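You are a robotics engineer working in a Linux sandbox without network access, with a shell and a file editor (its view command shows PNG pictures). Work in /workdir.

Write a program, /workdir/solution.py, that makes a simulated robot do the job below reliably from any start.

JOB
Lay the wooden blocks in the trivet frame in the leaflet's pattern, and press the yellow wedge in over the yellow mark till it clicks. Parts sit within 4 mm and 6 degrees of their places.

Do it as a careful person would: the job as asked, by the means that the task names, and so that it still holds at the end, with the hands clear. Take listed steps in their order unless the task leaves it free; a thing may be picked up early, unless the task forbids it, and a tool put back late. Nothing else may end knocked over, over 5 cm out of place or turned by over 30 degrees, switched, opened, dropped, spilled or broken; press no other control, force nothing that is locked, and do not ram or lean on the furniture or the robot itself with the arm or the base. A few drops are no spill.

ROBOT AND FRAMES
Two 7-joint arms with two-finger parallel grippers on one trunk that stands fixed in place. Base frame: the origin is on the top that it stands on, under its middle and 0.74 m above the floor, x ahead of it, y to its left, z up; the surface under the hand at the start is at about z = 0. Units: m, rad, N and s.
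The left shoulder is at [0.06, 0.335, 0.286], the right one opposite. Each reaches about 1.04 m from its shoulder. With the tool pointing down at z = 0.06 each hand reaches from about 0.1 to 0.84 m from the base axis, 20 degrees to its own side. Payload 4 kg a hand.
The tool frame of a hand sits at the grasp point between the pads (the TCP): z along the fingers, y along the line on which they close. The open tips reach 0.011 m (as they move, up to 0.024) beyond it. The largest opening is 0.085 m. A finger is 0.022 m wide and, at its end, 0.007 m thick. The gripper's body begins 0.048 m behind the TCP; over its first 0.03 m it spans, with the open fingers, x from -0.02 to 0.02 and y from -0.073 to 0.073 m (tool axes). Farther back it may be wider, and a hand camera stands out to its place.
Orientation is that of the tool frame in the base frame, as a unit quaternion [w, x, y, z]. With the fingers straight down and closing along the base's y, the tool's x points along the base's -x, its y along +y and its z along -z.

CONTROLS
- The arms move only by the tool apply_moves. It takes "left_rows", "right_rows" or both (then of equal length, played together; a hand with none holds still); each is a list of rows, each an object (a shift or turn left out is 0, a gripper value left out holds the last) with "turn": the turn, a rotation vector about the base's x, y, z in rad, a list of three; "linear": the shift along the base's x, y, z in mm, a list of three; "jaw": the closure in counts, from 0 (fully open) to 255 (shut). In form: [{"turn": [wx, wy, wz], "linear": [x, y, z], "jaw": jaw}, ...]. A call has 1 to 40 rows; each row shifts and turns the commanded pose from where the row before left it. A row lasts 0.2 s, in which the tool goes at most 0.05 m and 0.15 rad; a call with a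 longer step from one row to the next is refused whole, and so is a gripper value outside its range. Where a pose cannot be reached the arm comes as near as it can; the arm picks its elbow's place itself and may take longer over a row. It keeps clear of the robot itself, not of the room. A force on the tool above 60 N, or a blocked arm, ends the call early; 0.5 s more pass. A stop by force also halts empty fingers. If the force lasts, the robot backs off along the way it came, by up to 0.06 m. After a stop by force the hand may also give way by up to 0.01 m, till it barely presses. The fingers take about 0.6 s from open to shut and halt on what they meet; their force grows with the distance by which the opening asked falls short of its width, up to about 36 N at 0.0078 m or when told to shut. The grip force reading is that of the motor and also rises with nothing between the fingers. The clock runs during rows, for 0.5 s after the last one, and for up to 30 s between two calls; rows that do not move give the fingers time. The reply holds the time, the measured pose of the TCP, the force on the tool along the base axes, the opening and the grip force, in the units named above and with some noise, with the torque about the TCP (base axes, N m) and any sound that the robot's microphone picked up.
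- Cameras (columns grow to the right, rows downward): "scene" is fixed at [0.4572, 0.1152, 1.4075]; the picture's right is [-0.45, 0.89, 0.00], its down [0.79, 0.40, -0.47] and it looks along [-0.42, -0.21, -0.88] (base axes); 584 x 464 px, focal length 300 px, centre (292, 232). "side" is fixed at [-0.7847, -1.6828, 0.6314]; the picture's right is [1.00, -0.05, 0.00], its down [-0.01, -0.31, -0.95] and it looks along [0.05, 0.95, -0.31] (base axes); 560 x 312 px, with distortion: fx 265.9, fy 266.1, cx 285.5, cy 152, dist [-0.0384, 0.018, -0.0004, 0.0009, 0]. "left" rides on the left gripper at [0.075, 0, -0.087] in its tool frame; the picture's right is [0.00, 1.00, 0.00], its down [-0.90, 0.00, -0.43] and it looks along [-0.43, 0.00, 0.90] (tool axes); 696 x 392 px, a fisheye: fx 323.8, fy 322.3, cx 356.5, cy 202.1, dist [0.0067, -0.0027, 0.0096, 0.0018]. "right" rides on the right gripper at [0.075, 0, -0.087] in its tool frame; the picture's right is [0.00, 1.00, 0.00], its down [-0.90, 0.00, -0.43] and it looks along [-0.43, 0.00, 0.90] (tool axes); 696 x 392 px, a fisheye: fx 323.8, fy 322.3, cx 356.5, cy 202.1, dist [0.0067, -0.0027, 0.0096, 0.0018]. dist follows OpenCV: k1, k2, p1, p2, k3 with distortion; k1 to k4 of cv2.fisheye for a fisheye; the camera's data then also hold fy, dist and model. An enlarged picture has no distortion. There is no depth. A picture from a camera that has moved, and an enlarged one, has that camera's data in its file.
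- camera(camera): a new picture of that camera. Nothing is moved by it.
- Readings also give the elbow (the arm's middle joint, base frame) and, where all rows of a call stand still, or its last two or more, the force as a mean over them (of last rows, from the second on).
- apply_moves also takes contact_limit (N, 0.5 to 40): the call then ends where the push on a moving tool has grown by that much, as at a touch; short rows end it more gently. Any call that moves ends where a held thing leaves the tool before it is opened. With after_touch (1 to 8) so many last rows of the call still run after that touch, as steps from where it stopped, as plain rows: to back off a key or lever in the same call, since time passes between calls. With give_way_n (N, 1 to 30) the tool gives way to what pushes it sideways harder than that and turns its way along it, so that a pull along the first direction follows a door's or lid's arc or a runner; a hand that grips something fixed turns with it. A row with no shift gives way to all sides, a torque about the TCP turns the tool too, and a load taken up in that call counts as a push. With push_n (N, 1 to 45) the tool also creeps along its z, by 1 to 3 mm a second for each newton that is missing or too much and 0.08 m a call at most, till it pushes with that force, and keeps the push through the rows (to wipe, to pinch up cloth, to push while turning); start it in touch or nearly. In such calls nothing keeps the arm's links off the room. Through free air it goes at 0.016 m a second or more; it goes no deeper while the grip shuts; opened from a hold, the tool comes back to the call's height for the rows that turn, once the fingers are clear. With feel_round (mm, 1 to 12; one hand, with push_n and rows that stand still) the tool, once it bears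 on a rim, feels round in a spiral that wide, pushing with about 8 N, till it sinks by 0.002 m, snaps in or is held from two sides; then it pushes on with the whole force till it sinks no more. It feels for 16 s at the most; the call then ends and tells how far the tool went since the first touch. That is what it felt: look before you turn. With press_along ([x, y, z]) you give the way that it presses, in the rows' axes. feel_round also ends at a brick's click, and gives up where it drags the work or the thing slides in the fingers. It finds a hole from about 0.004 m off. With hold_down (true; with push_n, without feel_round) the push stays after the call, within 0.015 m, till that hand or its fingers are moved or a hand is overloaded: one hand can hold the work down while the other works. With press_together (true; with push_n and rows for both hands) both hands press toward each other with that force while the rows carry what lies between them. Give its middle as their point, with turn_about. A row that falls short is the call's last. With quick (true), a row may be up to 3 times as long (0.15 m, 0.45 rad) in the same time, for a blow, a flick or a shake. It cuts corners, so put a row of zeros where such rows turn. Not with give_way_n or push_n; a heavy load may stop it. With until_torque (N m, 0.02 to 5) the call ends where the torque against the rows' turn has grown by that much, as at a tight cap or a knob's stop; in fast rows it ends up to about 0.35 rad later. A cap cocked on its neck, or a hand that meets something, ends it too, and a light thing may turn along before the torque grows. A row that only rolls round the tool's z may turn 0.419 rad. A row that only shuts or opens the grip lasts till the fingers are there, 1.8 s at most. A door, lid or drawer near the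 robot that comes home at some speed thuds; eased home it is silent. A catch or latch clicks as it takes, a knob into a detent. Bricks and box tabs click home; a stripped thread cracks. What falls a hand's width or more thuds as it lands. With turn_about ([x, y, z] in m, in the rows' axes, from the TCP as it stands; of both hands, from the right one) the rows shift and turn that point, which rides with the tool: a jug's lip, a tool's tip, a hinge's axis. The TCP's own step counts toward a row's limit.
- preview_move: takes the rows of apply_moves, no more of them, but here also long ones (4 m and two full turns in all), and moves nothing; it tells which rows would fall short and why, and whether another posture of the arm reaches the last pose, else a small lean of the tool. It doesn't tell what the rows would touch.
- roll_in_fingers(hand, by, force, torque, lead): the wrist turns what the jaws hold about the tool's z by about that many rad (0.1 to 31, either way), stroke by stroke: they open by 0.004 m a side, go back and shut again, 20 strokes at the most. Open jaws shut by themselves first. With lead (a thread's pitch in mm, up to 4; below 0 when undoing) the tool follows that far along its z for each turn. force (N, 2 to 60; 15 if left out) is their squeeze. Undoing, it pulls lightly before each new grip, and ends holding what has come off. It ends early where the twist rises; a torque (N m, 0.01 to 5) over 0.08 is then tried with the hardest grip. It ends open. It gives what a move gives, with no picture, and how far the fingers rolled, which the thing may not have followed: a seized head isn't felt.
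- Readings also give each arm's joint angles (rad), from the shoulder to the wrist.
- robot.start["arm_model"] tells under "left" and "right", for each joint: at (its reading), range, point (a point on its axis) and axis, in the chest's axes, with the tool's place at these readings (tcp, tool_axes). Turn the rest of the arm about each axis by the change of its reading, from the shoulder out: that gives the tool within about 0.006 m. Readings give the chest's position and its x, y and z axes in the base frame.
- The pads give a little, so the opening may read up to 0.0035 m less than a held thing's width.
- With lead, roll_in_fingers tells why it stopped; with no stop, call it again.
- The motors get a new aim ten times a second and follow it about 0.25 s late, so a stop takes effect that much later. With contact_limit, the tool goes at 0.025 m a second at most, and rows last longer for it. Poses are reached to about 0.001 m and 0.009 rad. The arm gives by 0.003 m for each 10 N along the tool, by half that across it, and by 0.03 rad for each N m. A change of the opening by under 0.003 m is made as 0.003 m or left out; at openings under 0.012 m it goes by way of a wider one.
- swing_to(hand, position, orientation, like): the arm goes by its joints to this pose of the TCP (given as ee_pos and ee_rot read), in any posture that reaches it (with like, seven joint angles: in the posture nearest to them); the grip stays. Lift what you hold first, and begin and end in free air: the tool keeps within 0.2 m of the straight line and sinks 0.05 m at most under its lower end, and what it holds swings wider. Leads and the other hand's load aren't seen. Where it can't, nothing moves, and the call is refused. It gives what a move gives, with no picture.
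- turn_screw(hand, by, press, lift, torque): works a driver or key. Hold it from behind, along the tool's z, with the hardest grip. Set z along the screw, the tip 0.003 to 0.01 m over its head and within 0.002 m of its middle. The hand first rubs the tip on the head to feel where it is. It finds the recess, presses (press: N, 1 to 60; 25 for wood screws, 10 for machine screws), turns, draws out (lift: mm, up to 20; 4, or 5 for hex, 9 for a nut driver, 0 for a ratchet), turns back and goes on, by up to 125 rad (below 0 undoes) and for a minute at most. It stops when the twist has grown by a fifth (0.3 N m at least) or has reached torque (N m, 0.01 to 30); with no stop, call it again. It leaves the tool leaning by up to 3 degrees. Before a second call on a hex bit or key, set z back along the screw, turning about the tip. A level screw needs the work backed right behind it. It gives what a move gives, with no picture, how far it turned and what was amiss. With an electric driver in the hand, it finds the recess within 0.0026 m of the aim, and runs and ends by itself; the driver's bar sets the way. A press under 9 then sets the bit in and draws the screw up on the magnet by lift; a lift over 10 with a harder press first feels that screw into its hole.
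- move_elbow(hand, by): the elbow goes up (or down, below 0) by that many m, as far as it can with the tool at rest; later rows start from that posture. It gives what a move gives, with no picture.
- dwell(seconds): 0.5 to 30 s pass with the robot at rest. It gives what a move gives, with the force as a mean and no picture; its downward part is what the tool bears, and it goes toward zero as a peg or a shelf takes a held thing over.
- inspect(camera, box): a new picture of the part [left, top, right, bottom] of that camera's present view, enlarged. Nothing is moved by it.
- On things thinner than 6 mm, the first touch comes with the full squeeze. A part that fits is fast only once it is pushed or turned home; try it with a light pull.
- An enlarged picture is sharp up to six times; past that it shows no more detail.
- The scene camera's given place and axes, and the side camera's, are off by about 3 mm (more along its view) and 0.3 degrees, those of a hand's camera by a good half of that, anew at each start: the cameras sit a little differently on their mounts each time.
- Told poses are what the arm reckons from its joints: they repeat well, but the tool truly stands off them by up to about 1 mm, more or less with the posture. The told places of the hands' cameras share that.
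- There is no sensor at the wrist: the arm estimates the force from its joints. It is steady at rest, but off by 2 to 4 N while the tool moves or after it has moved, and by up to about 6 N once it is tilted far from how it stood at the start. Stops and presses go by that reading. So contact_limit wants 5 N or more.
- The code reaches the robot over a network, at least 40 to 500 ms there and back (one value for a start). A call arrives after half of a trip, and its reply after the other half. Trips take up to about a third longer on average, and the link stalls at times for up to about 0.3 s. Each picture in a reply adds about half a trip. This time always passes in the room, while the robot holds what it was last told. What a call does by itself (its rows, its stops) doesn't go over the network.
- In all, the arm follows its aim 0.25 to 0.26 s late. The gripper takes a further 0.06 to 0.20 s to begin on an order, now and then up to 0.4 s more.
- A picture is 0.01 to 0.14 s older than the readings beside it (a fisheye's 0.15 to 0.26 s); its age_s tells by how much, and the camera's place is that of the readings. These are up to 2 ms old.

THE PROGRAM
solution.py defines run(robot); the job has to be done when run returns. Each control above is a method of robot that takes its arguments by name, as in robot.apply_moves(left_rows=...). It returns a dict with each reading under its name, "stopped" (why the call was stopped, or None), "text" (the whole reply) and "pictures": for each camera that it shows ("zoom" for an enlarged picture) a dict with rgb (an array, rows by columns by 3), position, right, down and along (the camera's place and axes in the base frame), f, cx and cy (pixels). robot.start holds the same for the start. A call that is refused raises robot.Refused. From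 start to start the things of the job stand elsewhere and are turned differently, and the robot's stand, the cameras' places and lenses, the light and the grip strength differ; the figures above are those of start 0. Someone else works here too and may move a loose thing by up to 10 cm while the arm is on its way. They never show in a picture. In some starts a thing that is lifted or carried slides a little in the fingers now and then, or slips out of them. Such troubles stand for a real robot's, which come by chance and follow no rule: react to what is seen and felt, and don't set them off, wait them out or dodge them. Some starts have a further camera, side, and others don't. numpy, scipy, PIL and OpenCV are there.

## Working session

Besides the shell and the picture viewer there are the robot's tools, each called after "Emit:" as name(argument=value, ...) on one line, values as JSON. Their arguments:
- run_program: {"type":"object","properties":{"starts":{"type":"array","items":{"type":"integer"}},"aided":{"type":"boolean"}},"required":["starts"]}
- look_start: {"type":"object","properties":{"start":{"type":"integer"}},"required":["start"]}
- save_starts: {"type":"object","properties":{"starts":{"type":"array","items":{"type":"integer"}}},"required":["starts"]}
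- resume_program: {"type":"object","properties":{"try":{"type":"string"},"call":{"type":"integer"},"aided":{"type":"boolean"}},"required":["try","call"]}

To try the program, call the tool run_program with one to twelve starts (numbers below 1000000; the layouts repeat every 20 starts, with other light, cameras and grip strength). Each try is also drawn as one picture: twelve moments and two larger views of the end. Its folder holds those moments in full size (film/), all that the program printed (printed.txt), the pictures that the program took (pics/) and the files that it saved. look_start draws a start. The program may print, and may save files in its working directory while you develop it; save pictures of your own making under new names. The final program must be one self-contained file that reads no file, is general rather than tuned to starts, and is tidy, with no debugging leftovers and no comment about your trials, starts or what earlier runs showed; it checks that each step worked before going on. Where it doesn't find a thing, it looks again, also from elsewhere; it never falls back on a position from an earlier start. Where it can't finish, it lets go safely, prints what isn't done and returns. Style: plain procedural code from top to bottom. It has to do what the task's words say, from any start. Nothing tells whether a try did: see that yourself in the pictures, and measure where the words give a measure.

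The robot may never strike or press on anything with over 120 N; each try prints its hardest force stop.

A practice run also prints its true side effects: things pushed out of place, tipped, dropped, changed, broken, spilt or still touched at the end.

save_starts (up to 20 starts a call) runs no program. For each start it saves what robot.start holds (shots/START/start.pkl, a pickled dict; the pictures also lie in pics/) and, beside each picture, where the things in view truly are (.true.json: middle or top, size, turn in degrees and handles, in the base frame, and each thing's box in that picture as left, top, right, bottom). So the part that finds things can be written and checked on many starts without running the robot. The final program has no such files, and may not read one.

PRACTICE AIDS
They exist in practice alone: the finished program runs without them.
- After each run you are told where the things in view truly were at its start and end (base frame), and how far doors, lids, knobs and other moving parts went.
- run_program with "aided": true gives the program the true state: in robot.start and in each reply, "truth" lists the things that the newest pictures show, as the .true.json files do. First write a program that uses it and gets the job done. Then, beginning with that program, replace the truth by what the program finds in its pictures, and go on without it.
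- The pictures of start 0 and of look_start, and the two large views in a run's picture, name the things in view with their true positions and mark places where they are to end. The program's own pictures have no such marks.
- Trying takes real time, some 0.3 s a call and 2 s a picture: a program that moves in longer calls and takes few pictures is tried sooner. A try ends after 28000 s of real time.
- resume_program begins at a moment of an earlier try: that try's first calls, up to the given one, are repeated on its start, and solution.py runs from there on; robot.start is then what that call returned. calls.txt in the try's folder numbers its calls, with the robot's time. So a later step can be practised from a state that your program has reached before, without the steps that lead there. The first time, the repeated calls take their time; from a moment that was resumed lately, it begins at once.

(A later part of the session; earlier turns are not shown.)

View /workdir/pics/m_scene_0.jpg

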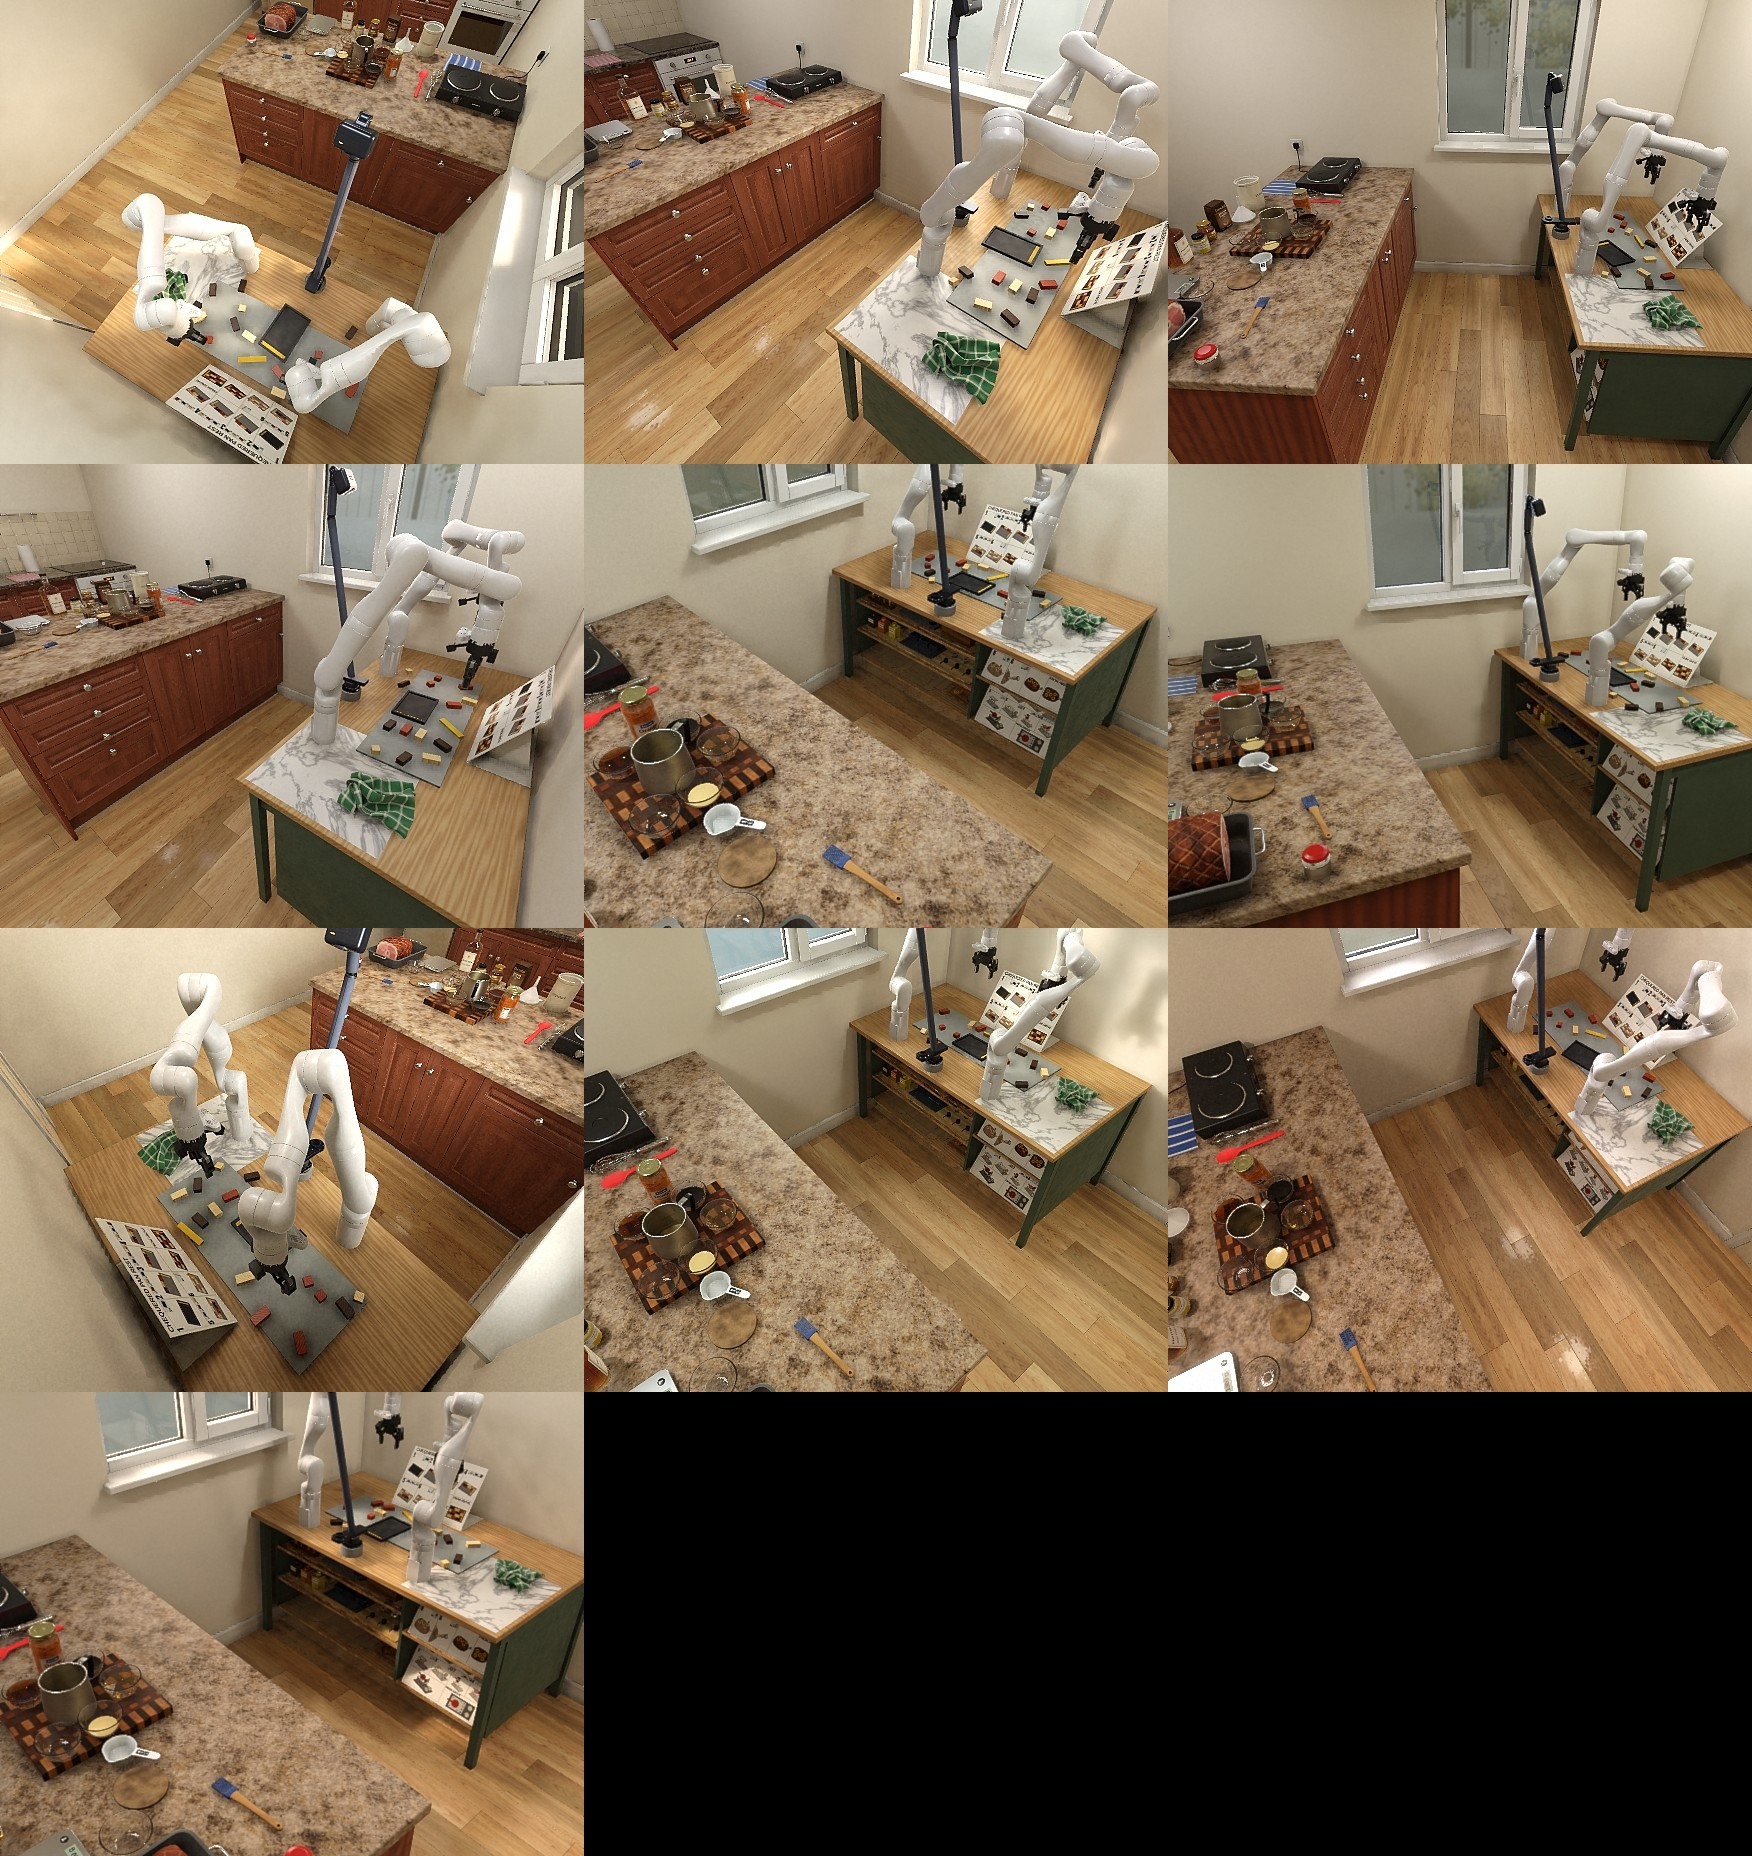

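View /workdir/pics/m_left_0.jpg

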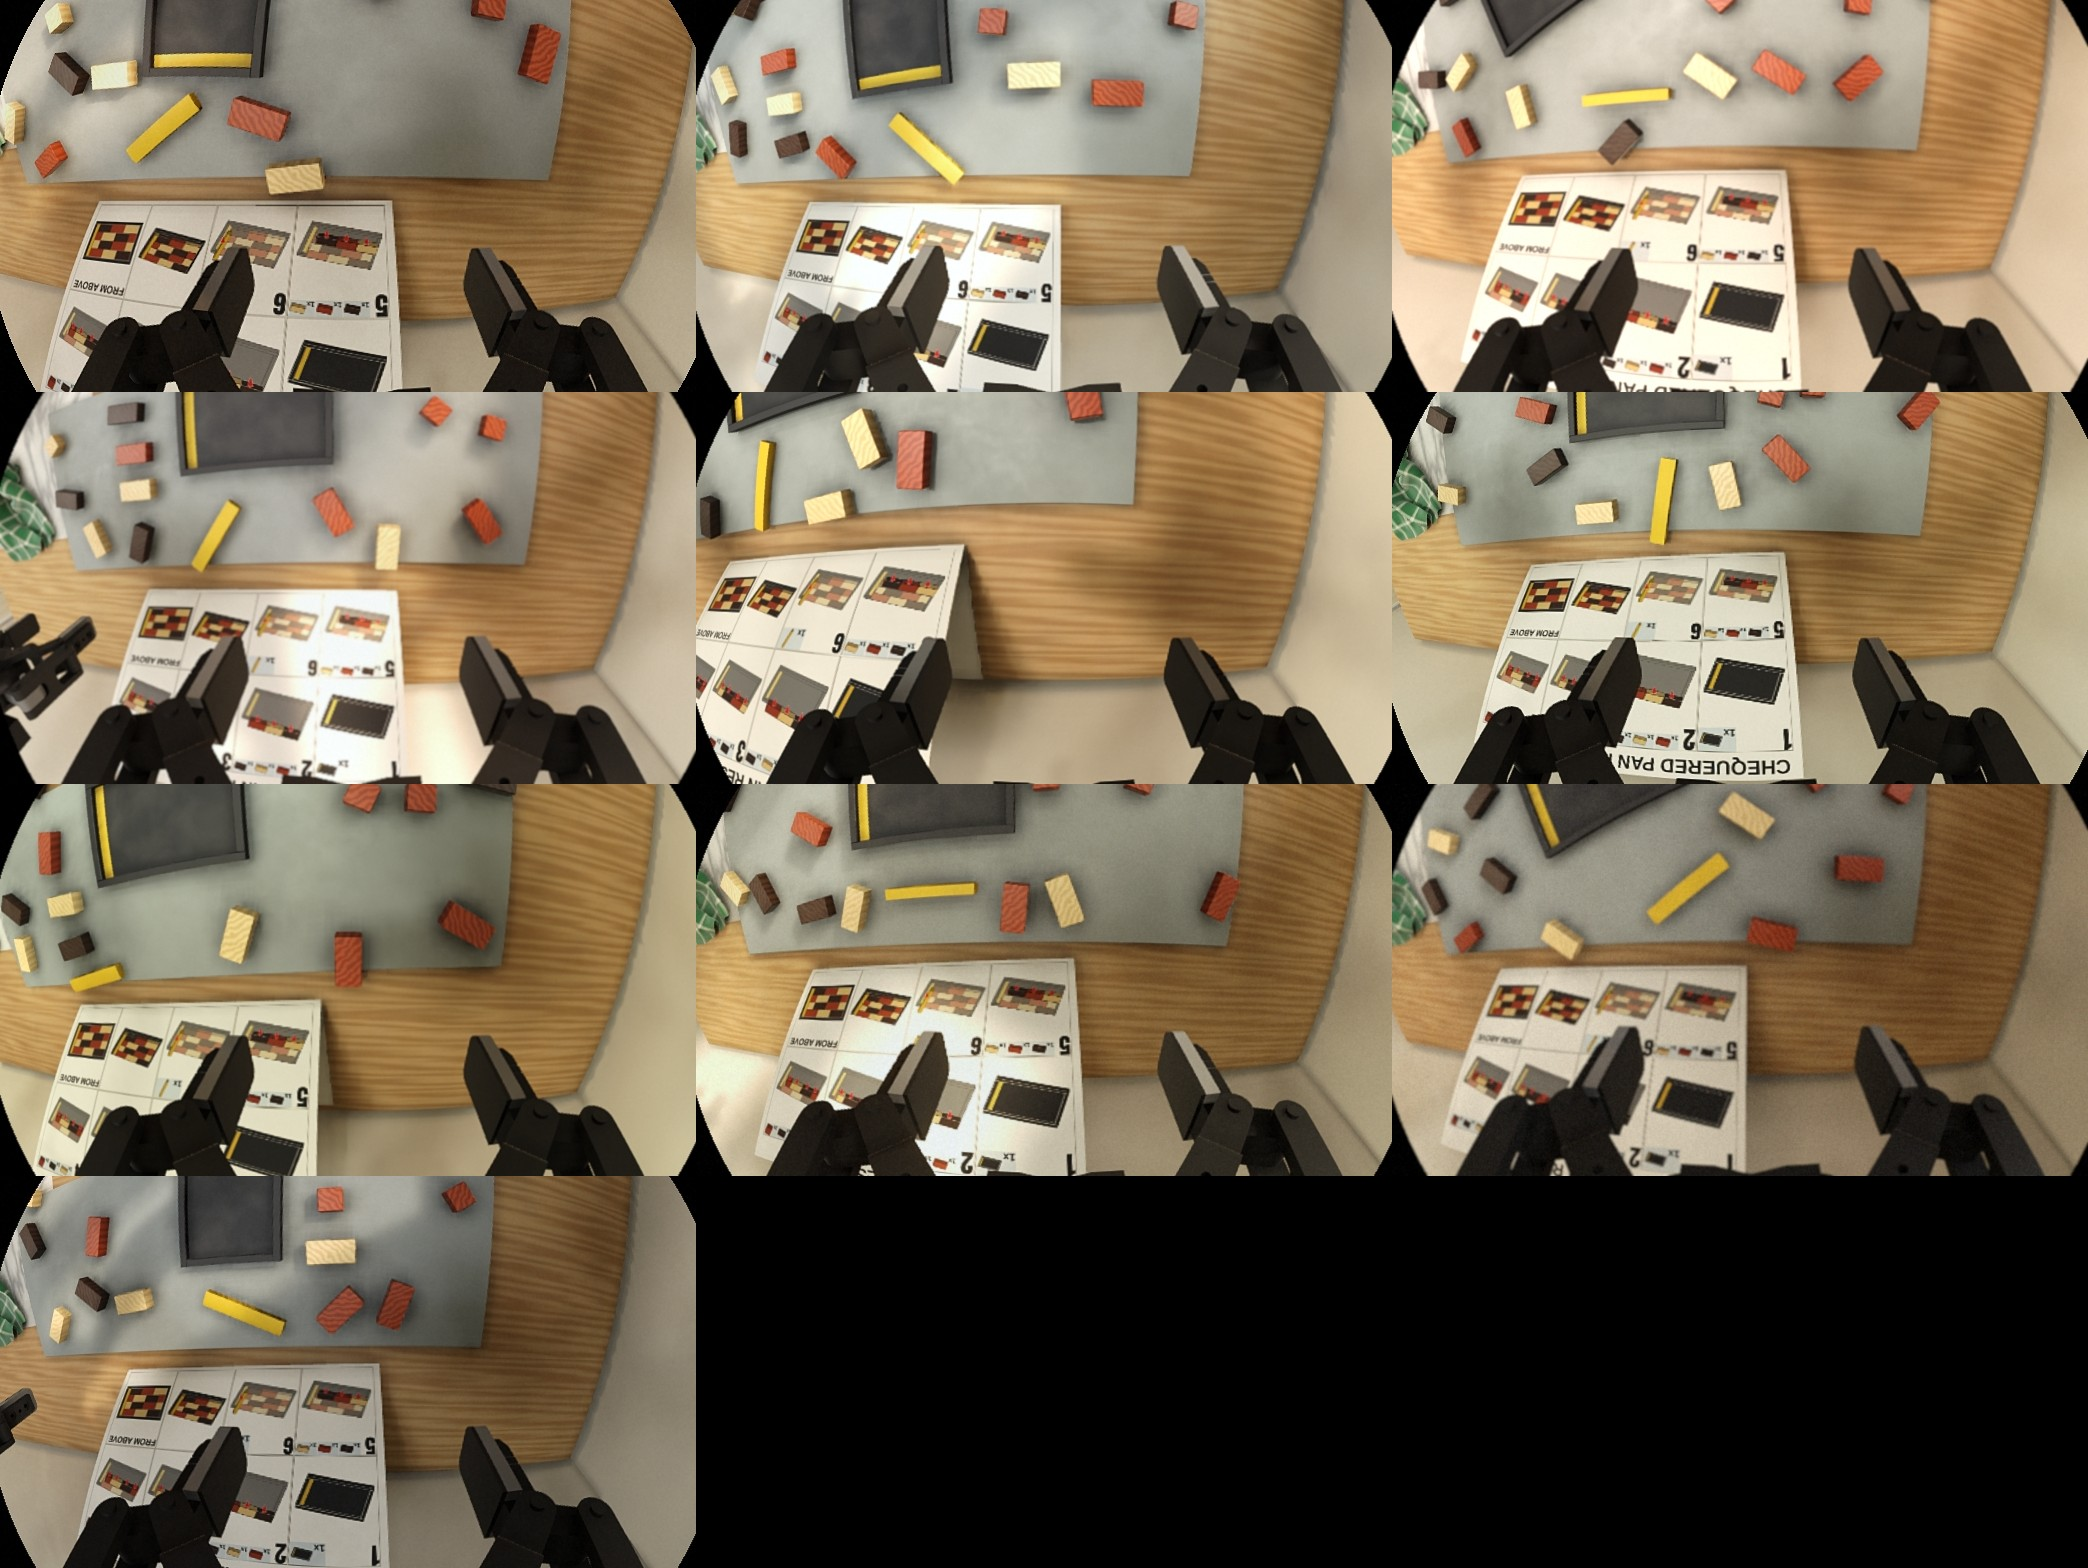

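Emit:
look_start(start=7)

```text
clock: 0.0
left_ee_pos: [0.4434, 0.1212, 0.3192]
left_ee_rot: [0.0, 0.0, 1.0, 0.0]
left_contact_force: [0.0, 0.0, 0.0]
left_moment: [0.0, 0.0, 0.0]
left_width: 0.0852
left_grasp_force: 0.1
left_joint angles: [0.127, 0.358, -0.536, 1.433, 0.183, 1.4, 2.475]
left_elbow: [0.2041, 0.3179, 0.681]
right_ee_pos: [0.4654, -0.2802, 0.3119]
right_ee_rot: [0.0, -0.002, 1.0, -0.001]
right_contact_force: [0.0, 0.0, 0.0]
right_moment: [0.0, 0.0, 0.0]
right_width: 0.0852
right_grasp_force: 0.0
right_joint angles: [-0.707, 0.616, -1.431, 1.531, 0.611, 1.524, 2.417]
right_elbow: [0.2339, -0.493, 0.6331]
chest position: [-0.0, -0.0001, 0.2857]
chest axes: [[1.0, 0.0004, 0.0], [-0.0004, 1.0, 0.0], [0.0, 0.0, 1.0]]
pictures: runs/002_start7/pics/000_scene.png, runs/002_start7/pics/000_right.png, runs/002_start7/pics/000_left.png, runs/002_start7/pics/000_side.png
```

```bash
cd /workdir; cat > base.py <<'E'
import numpy as np, cv2, pickle
from scipy.spatial.transform import Rotation as Rot

def pose(r, hand):
    w,x,y,z = r[hand+'_ee_rot']
    return np.array(r[hand+'_ee_pos'],float), Rot.from_quat([x,y,z,w]).as_matrix()
def down(yaw, pitch=0):
    return Rot.from_euler('z',yaw).as_matrix()@Rot.from_euler('y',-pitch).as_matrix()@np.diag([-1.,1,-1])
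S={}
def go(robot, hand, p, R, jaw=None, step=0.04, **kw):
    p0,R0=pose(S['r'],hand)
    d=np.array(p)-p0; w=Rot.from_matrix(R@R0.T).as_rotvec()
    n=int(max(np.ceil(np.linalg.norm(d)/step),np.ceil(np.linalg.norm(w)/0.14),1))
    rows=[dict(linear=list(d/n*1000),turn=list(w/n)) for _ in range(n)]
    if jaw is not None:
        for q in rows: q['jaw']=jaw
    S['r']=robot.apply_moves(**{hand+'_rows':rows},**kw)
    return S['r']
E
cat base.py > solution.py; cat >> solution.py <<'E'
def run(robot):
    S['r']=robot.start
    r=go(robot,'right',[0.35,-0.4,0.3],down(0))
    print(r['text']); print(r['pictures'].keys())
    r=go(robot,'left',[0.40,-0.03,0.2],down(0,0.5))
    print(r['text'])
    r=robot.camera(camera='left'); print(r['text'], r.keys())
    r=robot.inspect(camera='left',box=[150,0,550,260]); print(r['text'],{k:(v.shape if k=='rgb' else v) for k,v in r['pictures']['zoom'].items()})
    r=go(robot,'left',[0.40,-0.03,0.22],down(0,0.8))
    r=robot.camera(camera='left')
    r=robot.inspect(camera='left',box=[150,0,550,260])
    r=go(robot,'left',[0.30,-0.03,0.12],down(0,0))
    r=robot.camera(camera='left')
    r=robot.inspect(camera='left',box=[150,0,550,260])
    r=go(robot,'left',[0.42,-0.03,0.08],down(0,0))
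    r=robot.camera(camera='left')
    r=robot.inspect(camera='left',box=[150,0,550,260])
    r=go(robot,'left',[0.42,-0.03,0.08],down(1.57,0))
    r=robot.camera(camera='left')
    r=robot.inspect(camera='left',box=[150,0,550,260])
    print(r['text'])
E
```

```text
(no output)
```

Emit:
run_program(starts=[7], aided=true)

```text
start 7: the program ran to its end; ended at 13 s after 16 calls; force stops 0; side effects: none; picture: runs/003_start7/film.png
truly, at the start (base frame, m): trivet frame middle [0.285, -0.03, 0.019], turned -90.0 degrees; long walnut block middle [0.391, -0.331, 0.021], turned 26.0 degrees; long maple block middle [0.435, -0.146, 0.021], turned -22.0 degrees; long cherry block middle [0.313, -0.21, 0.021], turned 57.0 degrees; square maple block middle [0.183, 0.261, 0.017], turned 102.0 degrees; long cherry block middle [0.422, 0.34, 0.021], turned -19.0 degrees; long walnut block middle [0.43, -0.22, 0.021], turned -84.0 degrees; square maple block middle [0.167, -0.237, 0.011], turned 115.0 degrees; square cherry block middle [0.289, 0.113, 0.021], turned 95.0 degrees; long walnut block middle [0.158, 0.169, 0.011], turned 129.0 degrees; long maple block middle [0.371, -0.41, 0.021], turned -136.0 degrees; square cherry block middle [0.286, 0.222, 0.021], turned 74.0 degrees; long maple block middle [0.437, 0.136, 0.021], turned 21.0 degrees; long cherry block middle [0.446, 0.076, 0.021], turned -7.0 degrees; long walnut block middle [0.21, -0.396, 0.021], turned 136.0 degrees; locking wedge middle [0.42, -0.03, 0.021], turned 0.0 degrees
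truly, at the end (base frame, m): trivet frame middle [0.285, -0.03, 0.019], turned -90.0 degrees; long walnut block middle [0.391, -0.331, 0.021], turned 26.0 degrees; long maple block middle [0.435, -0.146, 0.021], turned -22.0 degrees; long cherry block middle [0.313, -0.21, 0.021], turned 57.0 degrees; square maple block middle [0.183, 0.261, 0.017], turned 102.0 degrees; long cherry block middle [0.422, 0.34, 0.021], turned -19.0 degrees; long walnut block middle [0.43, -0.22, 0.021], turned -84.0 degrees; square maple block middle [0.167, -0.237, 0.011], turned 115.0 degrees; square cherry block middle [0.289, 0.113, 0.021], turned 95.0 degrees; long walnut block middle [0.158, 0.169, 0.011], turned 129.0 degrees; long maple block middle [0.371, -0.41, 0.021], turned -136.0 degrees; square cherry block middle [0.286, 0.222, 0.021], turned 74.0 degrees; long maple block middle [0.437, 0.136, 0.021], turned 21.0 degrees; long cherry block middle [0.446, 0.076, 0.021], turned -7.0 degrees; long walnut block middle [0.21, -0.396, 0.021], turned 136.0 degrees; locking wedge middle [0.42, -0.03, 0.021], turned 0.0 degrees
clock: 1.6
left_ee_pos: [0.4434, 0.1213, 0.3191]
left_ee_rot: [0.0, 0.0, 1.0, 0.0]
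left_contact_force: [-0.1, -0.1, 0.1]
left_moment: [0.02, -0.02, 0.0]
left_width: 0.0852
left_grasp_force: 0.1
left_joint angles: [0.126, 0.358, -0.536, 1.435, 0.182, 1.4, 2.475]
left_elbow: [0.2041, 0.3179, 0.681]
right_ee_pos: [0.3494, -0.4003, 0.2995]
right_ee_rot: [0.002, -0.002, 1.0, 0.001]
right_contact_force: [0.3, -1.3, 1.0]
right_moment: [0.13, 0.04, -0.16]
right_width: 0.0852
right_grasp_force: 0.0
right_joint angles: [-1.428, 0.6, -1.834, 1.866, 0.581, 1.468, 2.621]
right_elbow: [0.0799, -0.562, 0.6361]
right joints allow a turn about the tool's z of: [6.283, -1.047]
chest position: [-0.0, -0.0001, 0.2857]
chest axes: [[1.0, 0.0, 0.0], [0.0, 1.0, 0.0], [0.0, 0.0, 1.0]]
dict_keys([])
clock: 3.3
left_ee_pos: [0.4004, -0.0303, 0.1997]
left_ee_rot: [0.245, -0.002, 0.97, 0.001]
left_contact_force: [0.5, 1.2, -0.2]
left_moment: [-0.04, 0.13, -0.17]
left_width: 0.0852
left_grasp_force: 0.0
left_joint angles: [1.028, 0.41, -0.066, 1.848, 0.696, 0.768, 1.569]
left_elbow: [0.1509, 0.1891, 0.6719]
right_ee_pos: [0.3496, -0.4002, 0.3002]
right_ee_rot: [0.0, -0.002, 1.0, -0.001]
right_contact_force: [0.3, -0.6, 0.8]
right_moment: [-0.02, -0.02, -0.11]
right_width: 0.0852
right_grasp_force: 0.0
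right_joint angles: [-1.421, 0.599, -1.829, 1.861, 0.579, 1.475, 2.621]
right_elbow: [0.081, -0.561, 0.6372]
left joints allow a turn about the tool's z of: [1.745, -5.76]
chest position: [-0.0, -0.0001, 0.2857]
chest axes: [[1.0, 0.0, 0.0], [0.0, 1.0, 0.0], [0.0, 0.0, 1.0]]
taken dict_keys(['stopped', 'text', 'taken', 'truth', 'pictures'])
1.28 times; it has an f, cx and cy of its own {'position': array([ 0.2936, -0.0301,  0.2423]), 'right': array([-0.0016,  1.    , -0.002 ]), 'down': array([0.5887, 0.0025, 0.8084]), 'along': array([ 8.084e-01,  1.000e-04, -5.887e-01]), 'f': 415.8, 'cx': 363.2, 'cy': 482.7, 'age_s': 0.182, 'rgb': (696, 696, 3)}
1.28 times; it has an f, cx and cy of its own
```

```bash
cd /workdir; ls runs/003_start7 runs/003_start7/*/; cat runs/003_start7/calls.txt
```

```text
runs/003_start7:
calls.txt
film
film.png
pics
printed.txt
solution.py

runs/003_start7/film/:
00_0s.png
01_0s.png
02_5s.png
03_5s.png
04_5s.png
05_5s.png
06_12s.png
07_12s.png
08_12s.png
09_12s.png
10_13s.png
11_13s.png

runs/003_start7/pics/:
000_left.json
000_left.png
000_right.json
000_right.png
000_scene.json
000_scene.png
000_side.json
000_side.png
003_left.json
003_left.png
004_zoom.json
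004_zoom.png
006_left.json
006_left.png
007_zoom.json
007_zoom.png
010_left.json
010_left.png
011_zoom.json
011_zoom.png
013_left.json
013_left.png
014_zoom.json
014_zoom.png
017_left.json
017_left.png
018_zoom.json
018_zoom.png
1 1.6 s apply_moves
2 3.3 s apply_moves
3 3.4 s camera
4 3.6 s inspect
5 4.9 s apply_moves
6 5.0 s camera
7 5.1 s inspect
8 7.1 s apply_moves
9 7.2 s camera
10 7.4 s inspect
11 8.9 s apply_moves
12 9.0 s camera
13 9.1 s inspect
14 12.2 s apply_moves
15 12.3 s camera
16 12.5 s inspect
```

View /workdir/runs/003_start7/film.png

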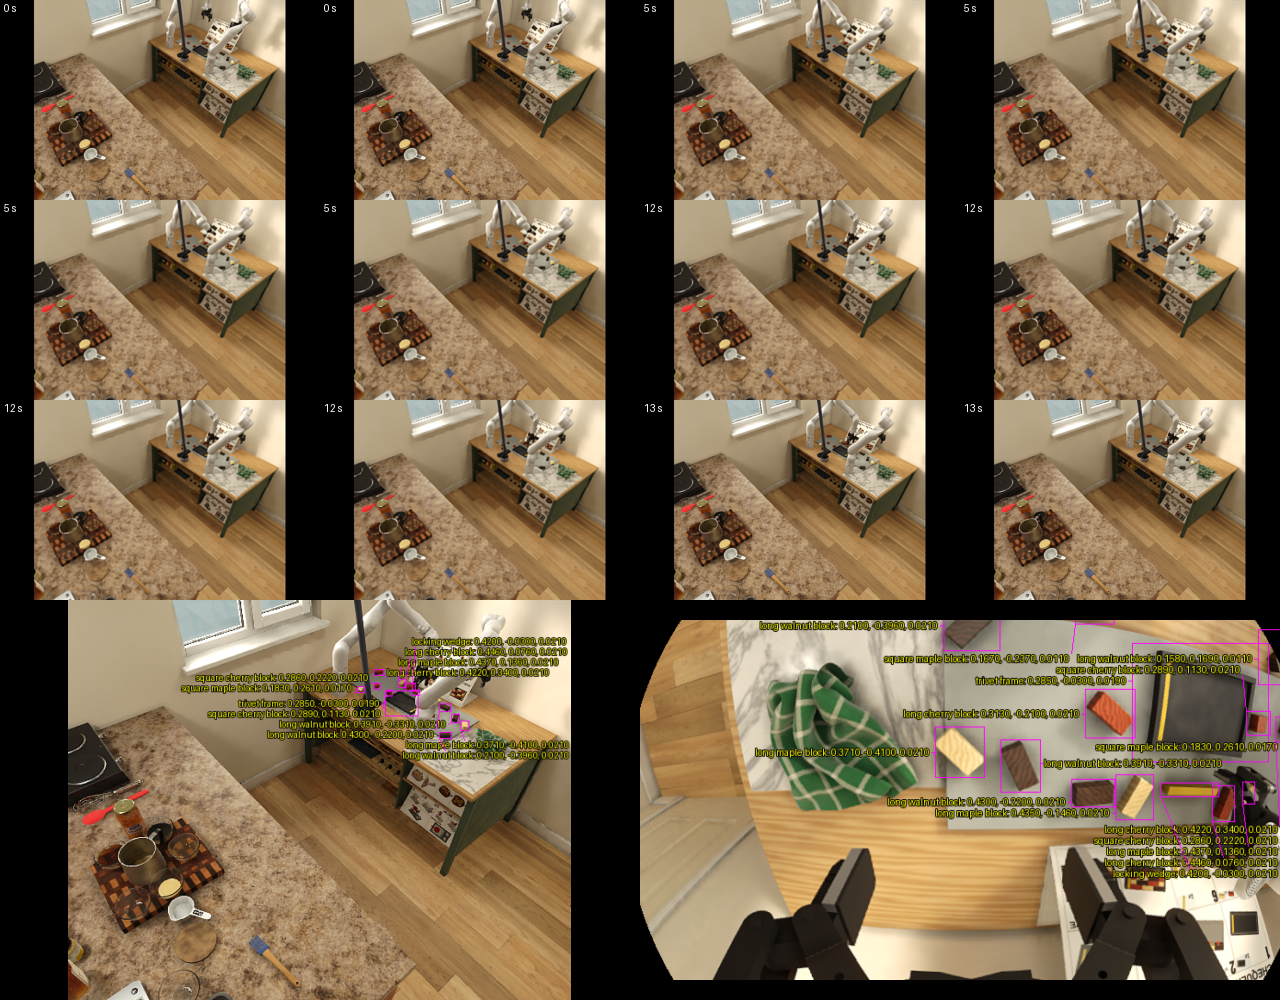

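View /workdir/runs/003_start7/pics/003_left.png

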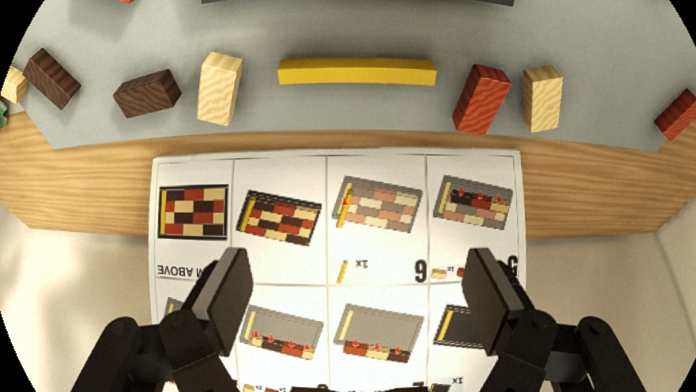

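View /workdir/runs/003_start7/pics/007_zoom.png

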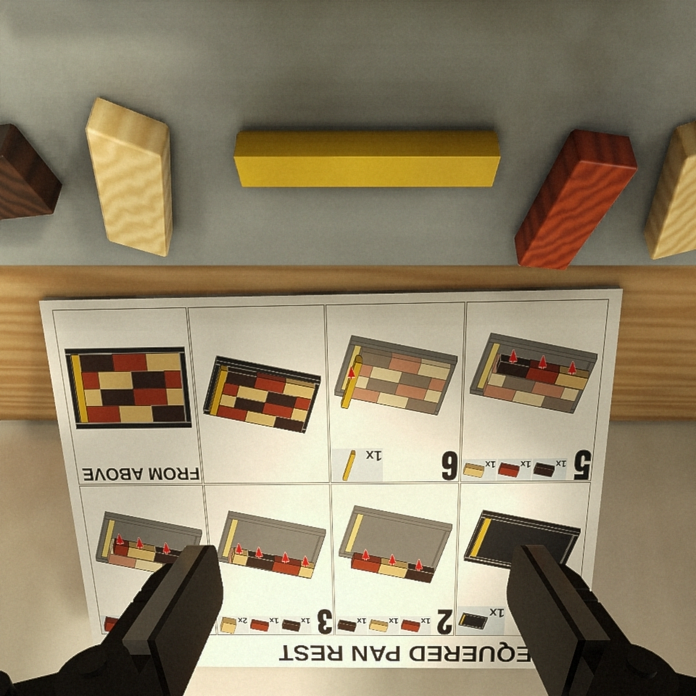

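View /workdir/runs/003_start7/pics/011_zoom.png

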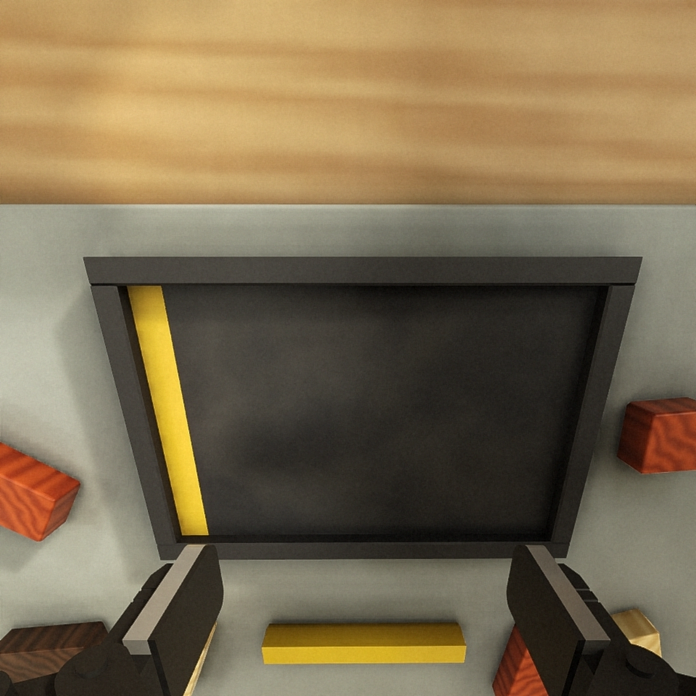

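View /workdir/runs/003_start7/pics/014_zoom.png

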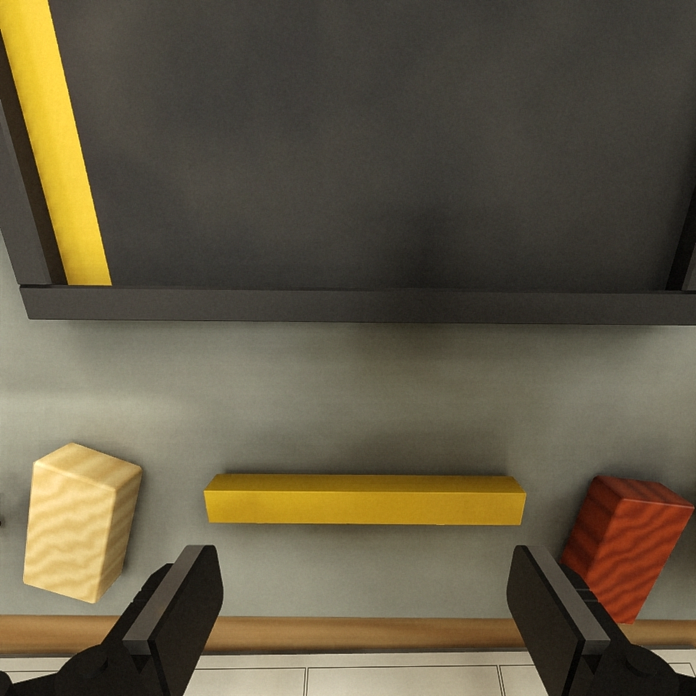

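View /workdir/runs/003_start7/pics/018_zoom.png

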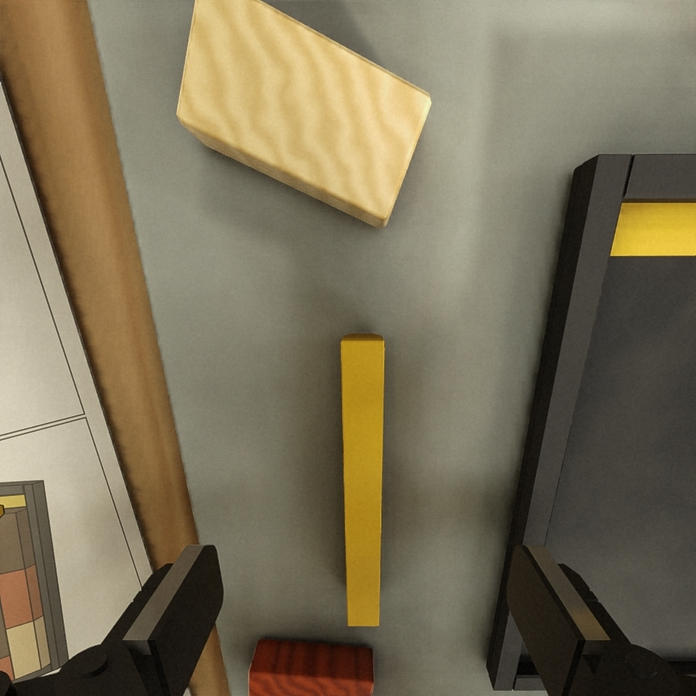

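```bash
cd /workdir; cat base.py > solution.py; cat >> solution.py <<'E'
def proj(pic,P):
    d=np.array(P)-pic['position']
    v=np.array([d@pic['right'],d@pic['down'],d@pic['along']])
    r=np.hypot(v[0],v[1]); th=np.arctan2(r,v[2]); k=pic['dist']
    td=th*(1+k[0]*th**2+k[1]*th**4+k[2]*th**6+k[3]*th**8)
    return pic['cx']+pic['f']*td*v[0]/r, pic['cy']+pic['fy']*td*v[1]/r
def run(robot):
    S['r']=robot.start
    print(robot.start['truth'])
    r=go(robot,'right',[0.35,-0.4,0.3],down(0))
    r=go(robot,'left',[0.42,-0.03,0.30],down(0,0.8))
    r=robot.camera(camera='left')
    for b in ([190,80,370,260],[340,80,520,260],[190,170,370,350],[340,170,520,350]):
        robot.inspect(camera='left',box=b)
    w=[t for t in robot.start['truth'] if 'wedge' in t['name']][0]
    c=np.array(w['centre']); a=np.radians(w['yaw']+90)
    a=(a+np.pi/2)%np.pi-np.pi/2
    e=np.array([np.cos(a),np.sin(a),0])
    r=go(robot,'left',[0.35,-0.03,0.25],down(0,0))
    r=go(robot,'left',c-0.09*e+[0,0,0.05],down(a,0.5))
    r=robot.camera(camera='left')
    u,v=proj(r['pictures']['left'],c-0.06*e)
    robot.inspect(camera='left',box=[int(u-50),int(max(v-50,0)),int(u+50),int(v+50)])
E
```

```text
(no output)
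```

Emit:
run_program(starts=[7,3], aided=true)

```text
start 7: the program ran to its end; ended at 13 s after 11 calls; force stops 0; side effects: none; picture: runs/004_start7/film.png
truly, at the start (base frame, m): trivet frame middle [0.285, -0.03, 0.019], turned -90.0 degrees; long walnut block middle [0.391, -0.331, 0.021], turned 26.0 degrees; long maple block middle [0.435, -0.146, 0.021], turned -22.0 degrees; long cherry block middle [0.313, -0.21, 0.021], turned 57.0 degrees; square maple block middle [0.183, 0.261, 0.017], turned 102.0 degrees; long cherry block middle [0.422, 0.34, 0.021], turned -19.0 degrees; long walnut block middle [0.43, -0.22, 0.021], turned -84.0 degrees; square maple block middle [0.167, -0.237, 0.011], turned 115.0 degrees; square cherry block middle [0.289, 0.113, 0.021], turned 95.0 degrees; long walnut block middle [0.158, 0.169, 0.011], turned 129.0 degrees; long maple block middle [0.371, -0.41, 0.021], turned -136.0 degrees; square cherry block middle [0.286, 0.222, 0.021], turned 74.0 degrees; long maple block middle [0.437, 0.136, 0.021], turned 21.0 degrees; long cherry block middle [0.446, 0.076, 0.021], turned -7.0 degrees; long walnut block middle [0.21, -0.396, 0.021], turned 136.0 degrees; locking wedge middle [0.42, -0.03, 0.021], turned 0.0 degrees
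truly, at the end (base frame, m): trivet frame middle [0.285, -0.03, 0.019], turned -90.0 degrees; long walnut block middle [0.391, -0.331, 0.021], turned 26.0 degrees; long maple block middle [0.435, -0.146, 0.021], turned -22.0 degrees; long cherry block middle [0.313, -0.21, 0.021], turned 57.0 degrees; square maple block middle [0.183, 0.261, 0.017], turned 102.0 degrees; long cherry block middle [0.422, 0.34, 0.021], turned -19.0 degrees; long walnut block middle [0.43, -0.22, 0.021], turned -84.0 degrees; square maple block middle [0.167, -0.237, 0.011], turned 115.0 degrees; square cherry block middle [0.289, 0.113, 0.021], turned 95.0 degrees; long walnut block middle [0.158, 0.169, 0.011], turned 129.0 degrees; long maple block middle [0.371, -0.41, 0.021], turned -136.0 degrees; square cherry block middle [0.286, 0.222, 0.021], turned 74.0 degrees; long maple block middle [0.437, 0.136, 0.021], turned 21.0 degrees; long cherry block middle [0.446, 0.076, 0.021], turned -7.0 degrees; long walnut block middle [0.21, -0.396, 0.021], turned 136.0 degrees; locking wedge middle [0.42, -0.03, 0.021], turned 0.0 degrees
[{'name': 'trivet frame', 'centre': [0.285, -0.03, 0.019], 'size': [0.215, 0.141, 0.017], 'yaw': -90.0, 'tilt': 0, 'foot_top_z': [0.01, 0.027]}, {'name': 'long walnut block', 'centre': [0.391, -0.331, 0.021], 'size': [0.06, 0.03, 0.022], 'yaw': 26.0, 'tilt': 0, 'foot_top_z': [0.01, 0.032]}, {'name': 'long maple block', 'centre': [0.435, -0.146, 0.021], 'size': [0.06, 0.03, 0.022], 'yaw': -22.0, 'tilt': 0, 'foot_top_z': [0.01, 0.032]}, {'name': 'long cherry block', 'centre': [0.313, -0.21, 0.021], 'size': [0.06, 0.03, 0.022], 'yaw': 57.0, 'tilt': 0, 'foot_top_z': [0.01, 0.032]}, {'name': 'square maple block', 'centre': [0.183, 0.261, 0.017], 'size': [0.03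, 0.03, 0.022], 'yaw': 102.0, 'tilt': 34, 'foot_top_z': [-0.001, 0.034]}, {'name': 'long cherry block', 'centre': [0.422, 0.34, 0.021], 'size': [0.06, 0.03, 0.022], 'yaw': -19.0, 'tilt': 0, 'foot_top_z': [0.01, 0.032]}, {'name': 'long walnut block', 'centre': [0.43, -0.22, 0.021], 'size': [0.06, 0.03, 0.022], 'yaw': -84.0, 'tilt': 0, 'foot_top_z': [0.01, 0.032]}, {'name': 'square maple block', 'centre': [0.167, -0.237, 0.011], 'size': [0.03, 0.03, 0.022], 'yaw': 115.0, 'tilt': 0, 'foot_top_z': [0.0, 0.022]}, {'name': 'square cherry block', 'centre': [0.289, 0.113, 0.021], 'size': [0.03, 0.03, 0.022], 'yaw': 95.0, 'tilt': 0, 'foot_top_z': [0.01, 0.032]}, {'name': 'long walnut block', 'centre': [0.158, 0.169, 0.011], 'size': [0.06, 0.03, 0.022], 'yaw': 129.0, 'tilt': 0, 'foot_top_z': [0.0, 0.022]}, {'name': 'long maple block', 'centre': [0.371, -0.41, 0.021], 'size': [0.06, 0.03, 0.022], 'yaw': -136.0, 'tilt': 0, 'foot_top_z': [0.01, 0.032]}, {'name': 'square cherry block', 'centre': [0.286, 0.222, 0.021], 'size': [0.03, 0.03, 0.022], 'yaw': 74.0, 'tilt': 0, 'foot_top_z': [0.01, 0.032]}, {'name': 'long maple block', 'centre': [0.437, 0.136, 0.021], 'size': [0.06, 0.03, 0.022], 'yaw': 21.0, 'tilt': 0, 'foot_top_z': [0.01, 0.032]}, {'name': 'long cherry block', 'centre': [0.446, 0.076, 0.021], 'size': [0.06, 0.03, 0.022], 'yaw': -7.0, 'tilt': 0, 'foot_top_z': [0.01, 0.032]}, {'name': 'long walnut block', 'centre': [0.21, -0.396, 0.021], 'size': [0.06, 0.03, 0.022], 'yaw': 136.0, 'tilt': 0, 'foot_top_z': [0.01, 0.032]}, {'name': 'locking wedge', 'centre': [0.42, -0.03, 0.021], 'size': [0.014, 0.119, 0.022], 'yaw': 0.0, 'tilt': 0, 'foot_top_z': [0.01, 0.032]}]

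start 3: the program ran to its end; ended at 14 s after 11 calls; force stops 0; side effects: none; picture: runs/004_start3/film.png
truly, at the start (base frame, m): trivet frame middle [0.285, 0.07, 0.019], turned -90.0 degrees; long walnut block middle [0.358, -0.285, 0.021], turned 77.0 degrees; long maple block middle [0.365, -0.12, 0.021], turned -93.0 degrees; long cherry block middle [0.309, -0.12, 0.021], turned -94.0 degrees; square maple block middle [0.145, 0.396, 0.011], turned 143.0 degrees; long cherry block middle [0.427, 0.382, 0.021], turned 39.0 degrees; long walnut block middle [0.449, -0.132, 0.021], turned 154.0 degrees; square maple block middle [0.259, -0.303, 0.021], turned -58.0 degrees; square cherry block middle [0.282, 0.307, 0.021], turned -37.0 degrees; long walnut block middle [0.173, 0.24, 0.016], turned -109.0 degrees; long maple block middle [0.435, -0.231, 0.021], turned 18.0 degrees; square cherry block middle [0.296, 0.386, 0.021], turned 79.0 degrees; long maple block middle [0.468, 0.249, 0.021], turned -2.0 degrees; long cherry block middle [0.419, 0.177, 0.021], turned -151.0 degrees; long walnut block middle [0.245, -0.131, 0.021], turned -97.0 degrees; locking wedge middle [0.449, 0.002, 0.017], turned -129.0 degrees
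truly, at the end (base frame, m): trivet frame middle [0.285, 0.07, 0.019], turned -90.0 degrees; long walnut block middle [0.358, -0.285, 0.021], turned 77.0 degrees; long maple block middle [0.365, -0.12, 0.021], turned -93.0 degrees; long cherry block middle [0.309, -0.12, 0.021], turned -94.0 degrees; long cherry block middle [0.427, 0.382, 0.021], turned 39.0 degrees; long walnut block middle [0.449, -0.132, 0.021], turned 154.0 degrees; square maple block middle [0.259, -0.303, 0.021], turned -58.0 degrees; square cherry block middle [0.282, 0.307, 0.021], turned -37.0 degrees; long walnut block middle [0.173, 0.24, 0.016], turned -109.0 degrees; long maple block middle [0.435, -0.231, 0.021], turned 18.0 degrees; long maple block middle [0.468, 0.249, 0.021], turned -2.0 degrees; long cherry block middle [0.419, 0.177, 0.021], turned -151.0 degrees; long walnut block middle [0.245, -0.131, 0.021], turned -97.0 degrees; locking wedge middle [0.449, 0.002, 0.017], turned -129.0 degrees; grey work board middle [0.345, 0.07, 0.005], turned -90.0 degrees; trivet leaflet middle [0.636, 0.057, 0.133], turned -90.0 degrees
[{'name': 'trivet frame', 'centre': [0.285, 0.07, 0.019], 'size': [0.215, 0.141, 0.017], 'yaw': -90.0, 'tilt': 0, 'foot_top_z': [0.01, 0.027]}, {'name': 'long walnut block', 'centre': [0.358, -0.285, 0.021], 'size': [0.06, 0.03, 0.022], 'yaw': 77.0, 'tilt': 0, 'foot_top_z': [0.01, 0.032]}, {'name': 'long maple block', 'centre': [0.365, -0.12, 0.021], 'size': [0.06, 0.03, 0.022], 'yaw': -93.0, 'tilt': 0, 'foot_top_z': [0.01, 0.032]}, {'name': 'long cherry block', 'centre': [0.309, -0.12, 0.021], 'size': [0.06, 0.03, 0.022], 'yaw': -94.0, 'tilt': 0, 'foot_top_z': [0.01, 0.032]}, {'name': 'square maple block', 'centre': [0.145, 0.396, 0.011], 'size': [0.03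, 0.03, 0.022], 'yaw': 143.0, 'tilt': 0, 'foot_top_z': [0.0, 0.022]}, {'name': 'long cherry block', 'centre': [0.427, 0.382, 0.021], 'size': [0.06, 0.03, 0.022], 'yaw': 39.0, 'tilt': 0, 'foot_top_z': [0.01, 0.032]}, {'name': 'long walnut block', 'centre': [0.449, -0.132, 0.021], 'size': [0.06, 0.03, 0.022], 'yaw': 154.0, 'tilt': 0, 'foot_top_z': [0.01, 0.032]}, {'name': 'square maple block', 'centre': [0.259, -0.303, 0.021], 'size': [0.03, 0.03, 0.022], 'yaw': -58.0, 'tilt': 0, 'foot_top_z': [0.01, 0.032]}, {'name': 'square cherry block', 'centre': [0.282, 0.307, 0.021], 'size': [0.03, 0.03, 0.022], 'yaw': -37.0, 'tilt': 0, 'foot_top_z': [0.01, 0.032]}, {'name': 'long walnut block', 'centre': [0.173, 0.24, 0.016], 'size': [0.06, 0.03, 0.022], 'yaw': -109.0, 'tilt': 26, 'foot_top_z': [-0.001, 0.032]}, {'name': 'long maple block', 'centre': [0.435, -0.231, 0.021], 'size': [0.06, 0.03, 0.022], 'yaw': 18.0, 'tilt': 0, 'foot_top_z': [0.01, 0.032]}, {'name': 'square cherry block', 'centre': [0.296, 0.386, 0.021], 'size': [0.03, 0.03, 0.022], 'yaw': 79.0, 'tilt': 0, 'foot_top_z': [0.01, 0.032]}, {'name': 'long maple block', 'centre': [0.468, 0.249, 0.021], 'size': [0.06, 0.03, 0.022], 'yaw': -2.0, 'tilt': 0, 'foot_top_z': [0.01, 0.032]}, {'name': 'long cherry block', 'centre': [0.419, 0.177, 0.021], 'size': [0.06, 0.03, 0.022], 'yaw': -151.0, 'tilt': 0, 'foot_top_z': [0.01, 0.032]}, {'name': 'long walnut block', 'centre': [0.245, -0.131, 0.021], 'size': [0.06, 0.03, 0.022], 'yaw': -97.0, 'tilt': 0, 'foot_top_z': [0.01, 0.032]}, {'name': 'locking wedge', 'centre': [0.449, 0.002, 0.017], 'size': [0.014, 0.119, 0.022], 'yaw': -129.0, 'tilt': 90, 'foot_top_z': [0.01, 0.024]}]
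```

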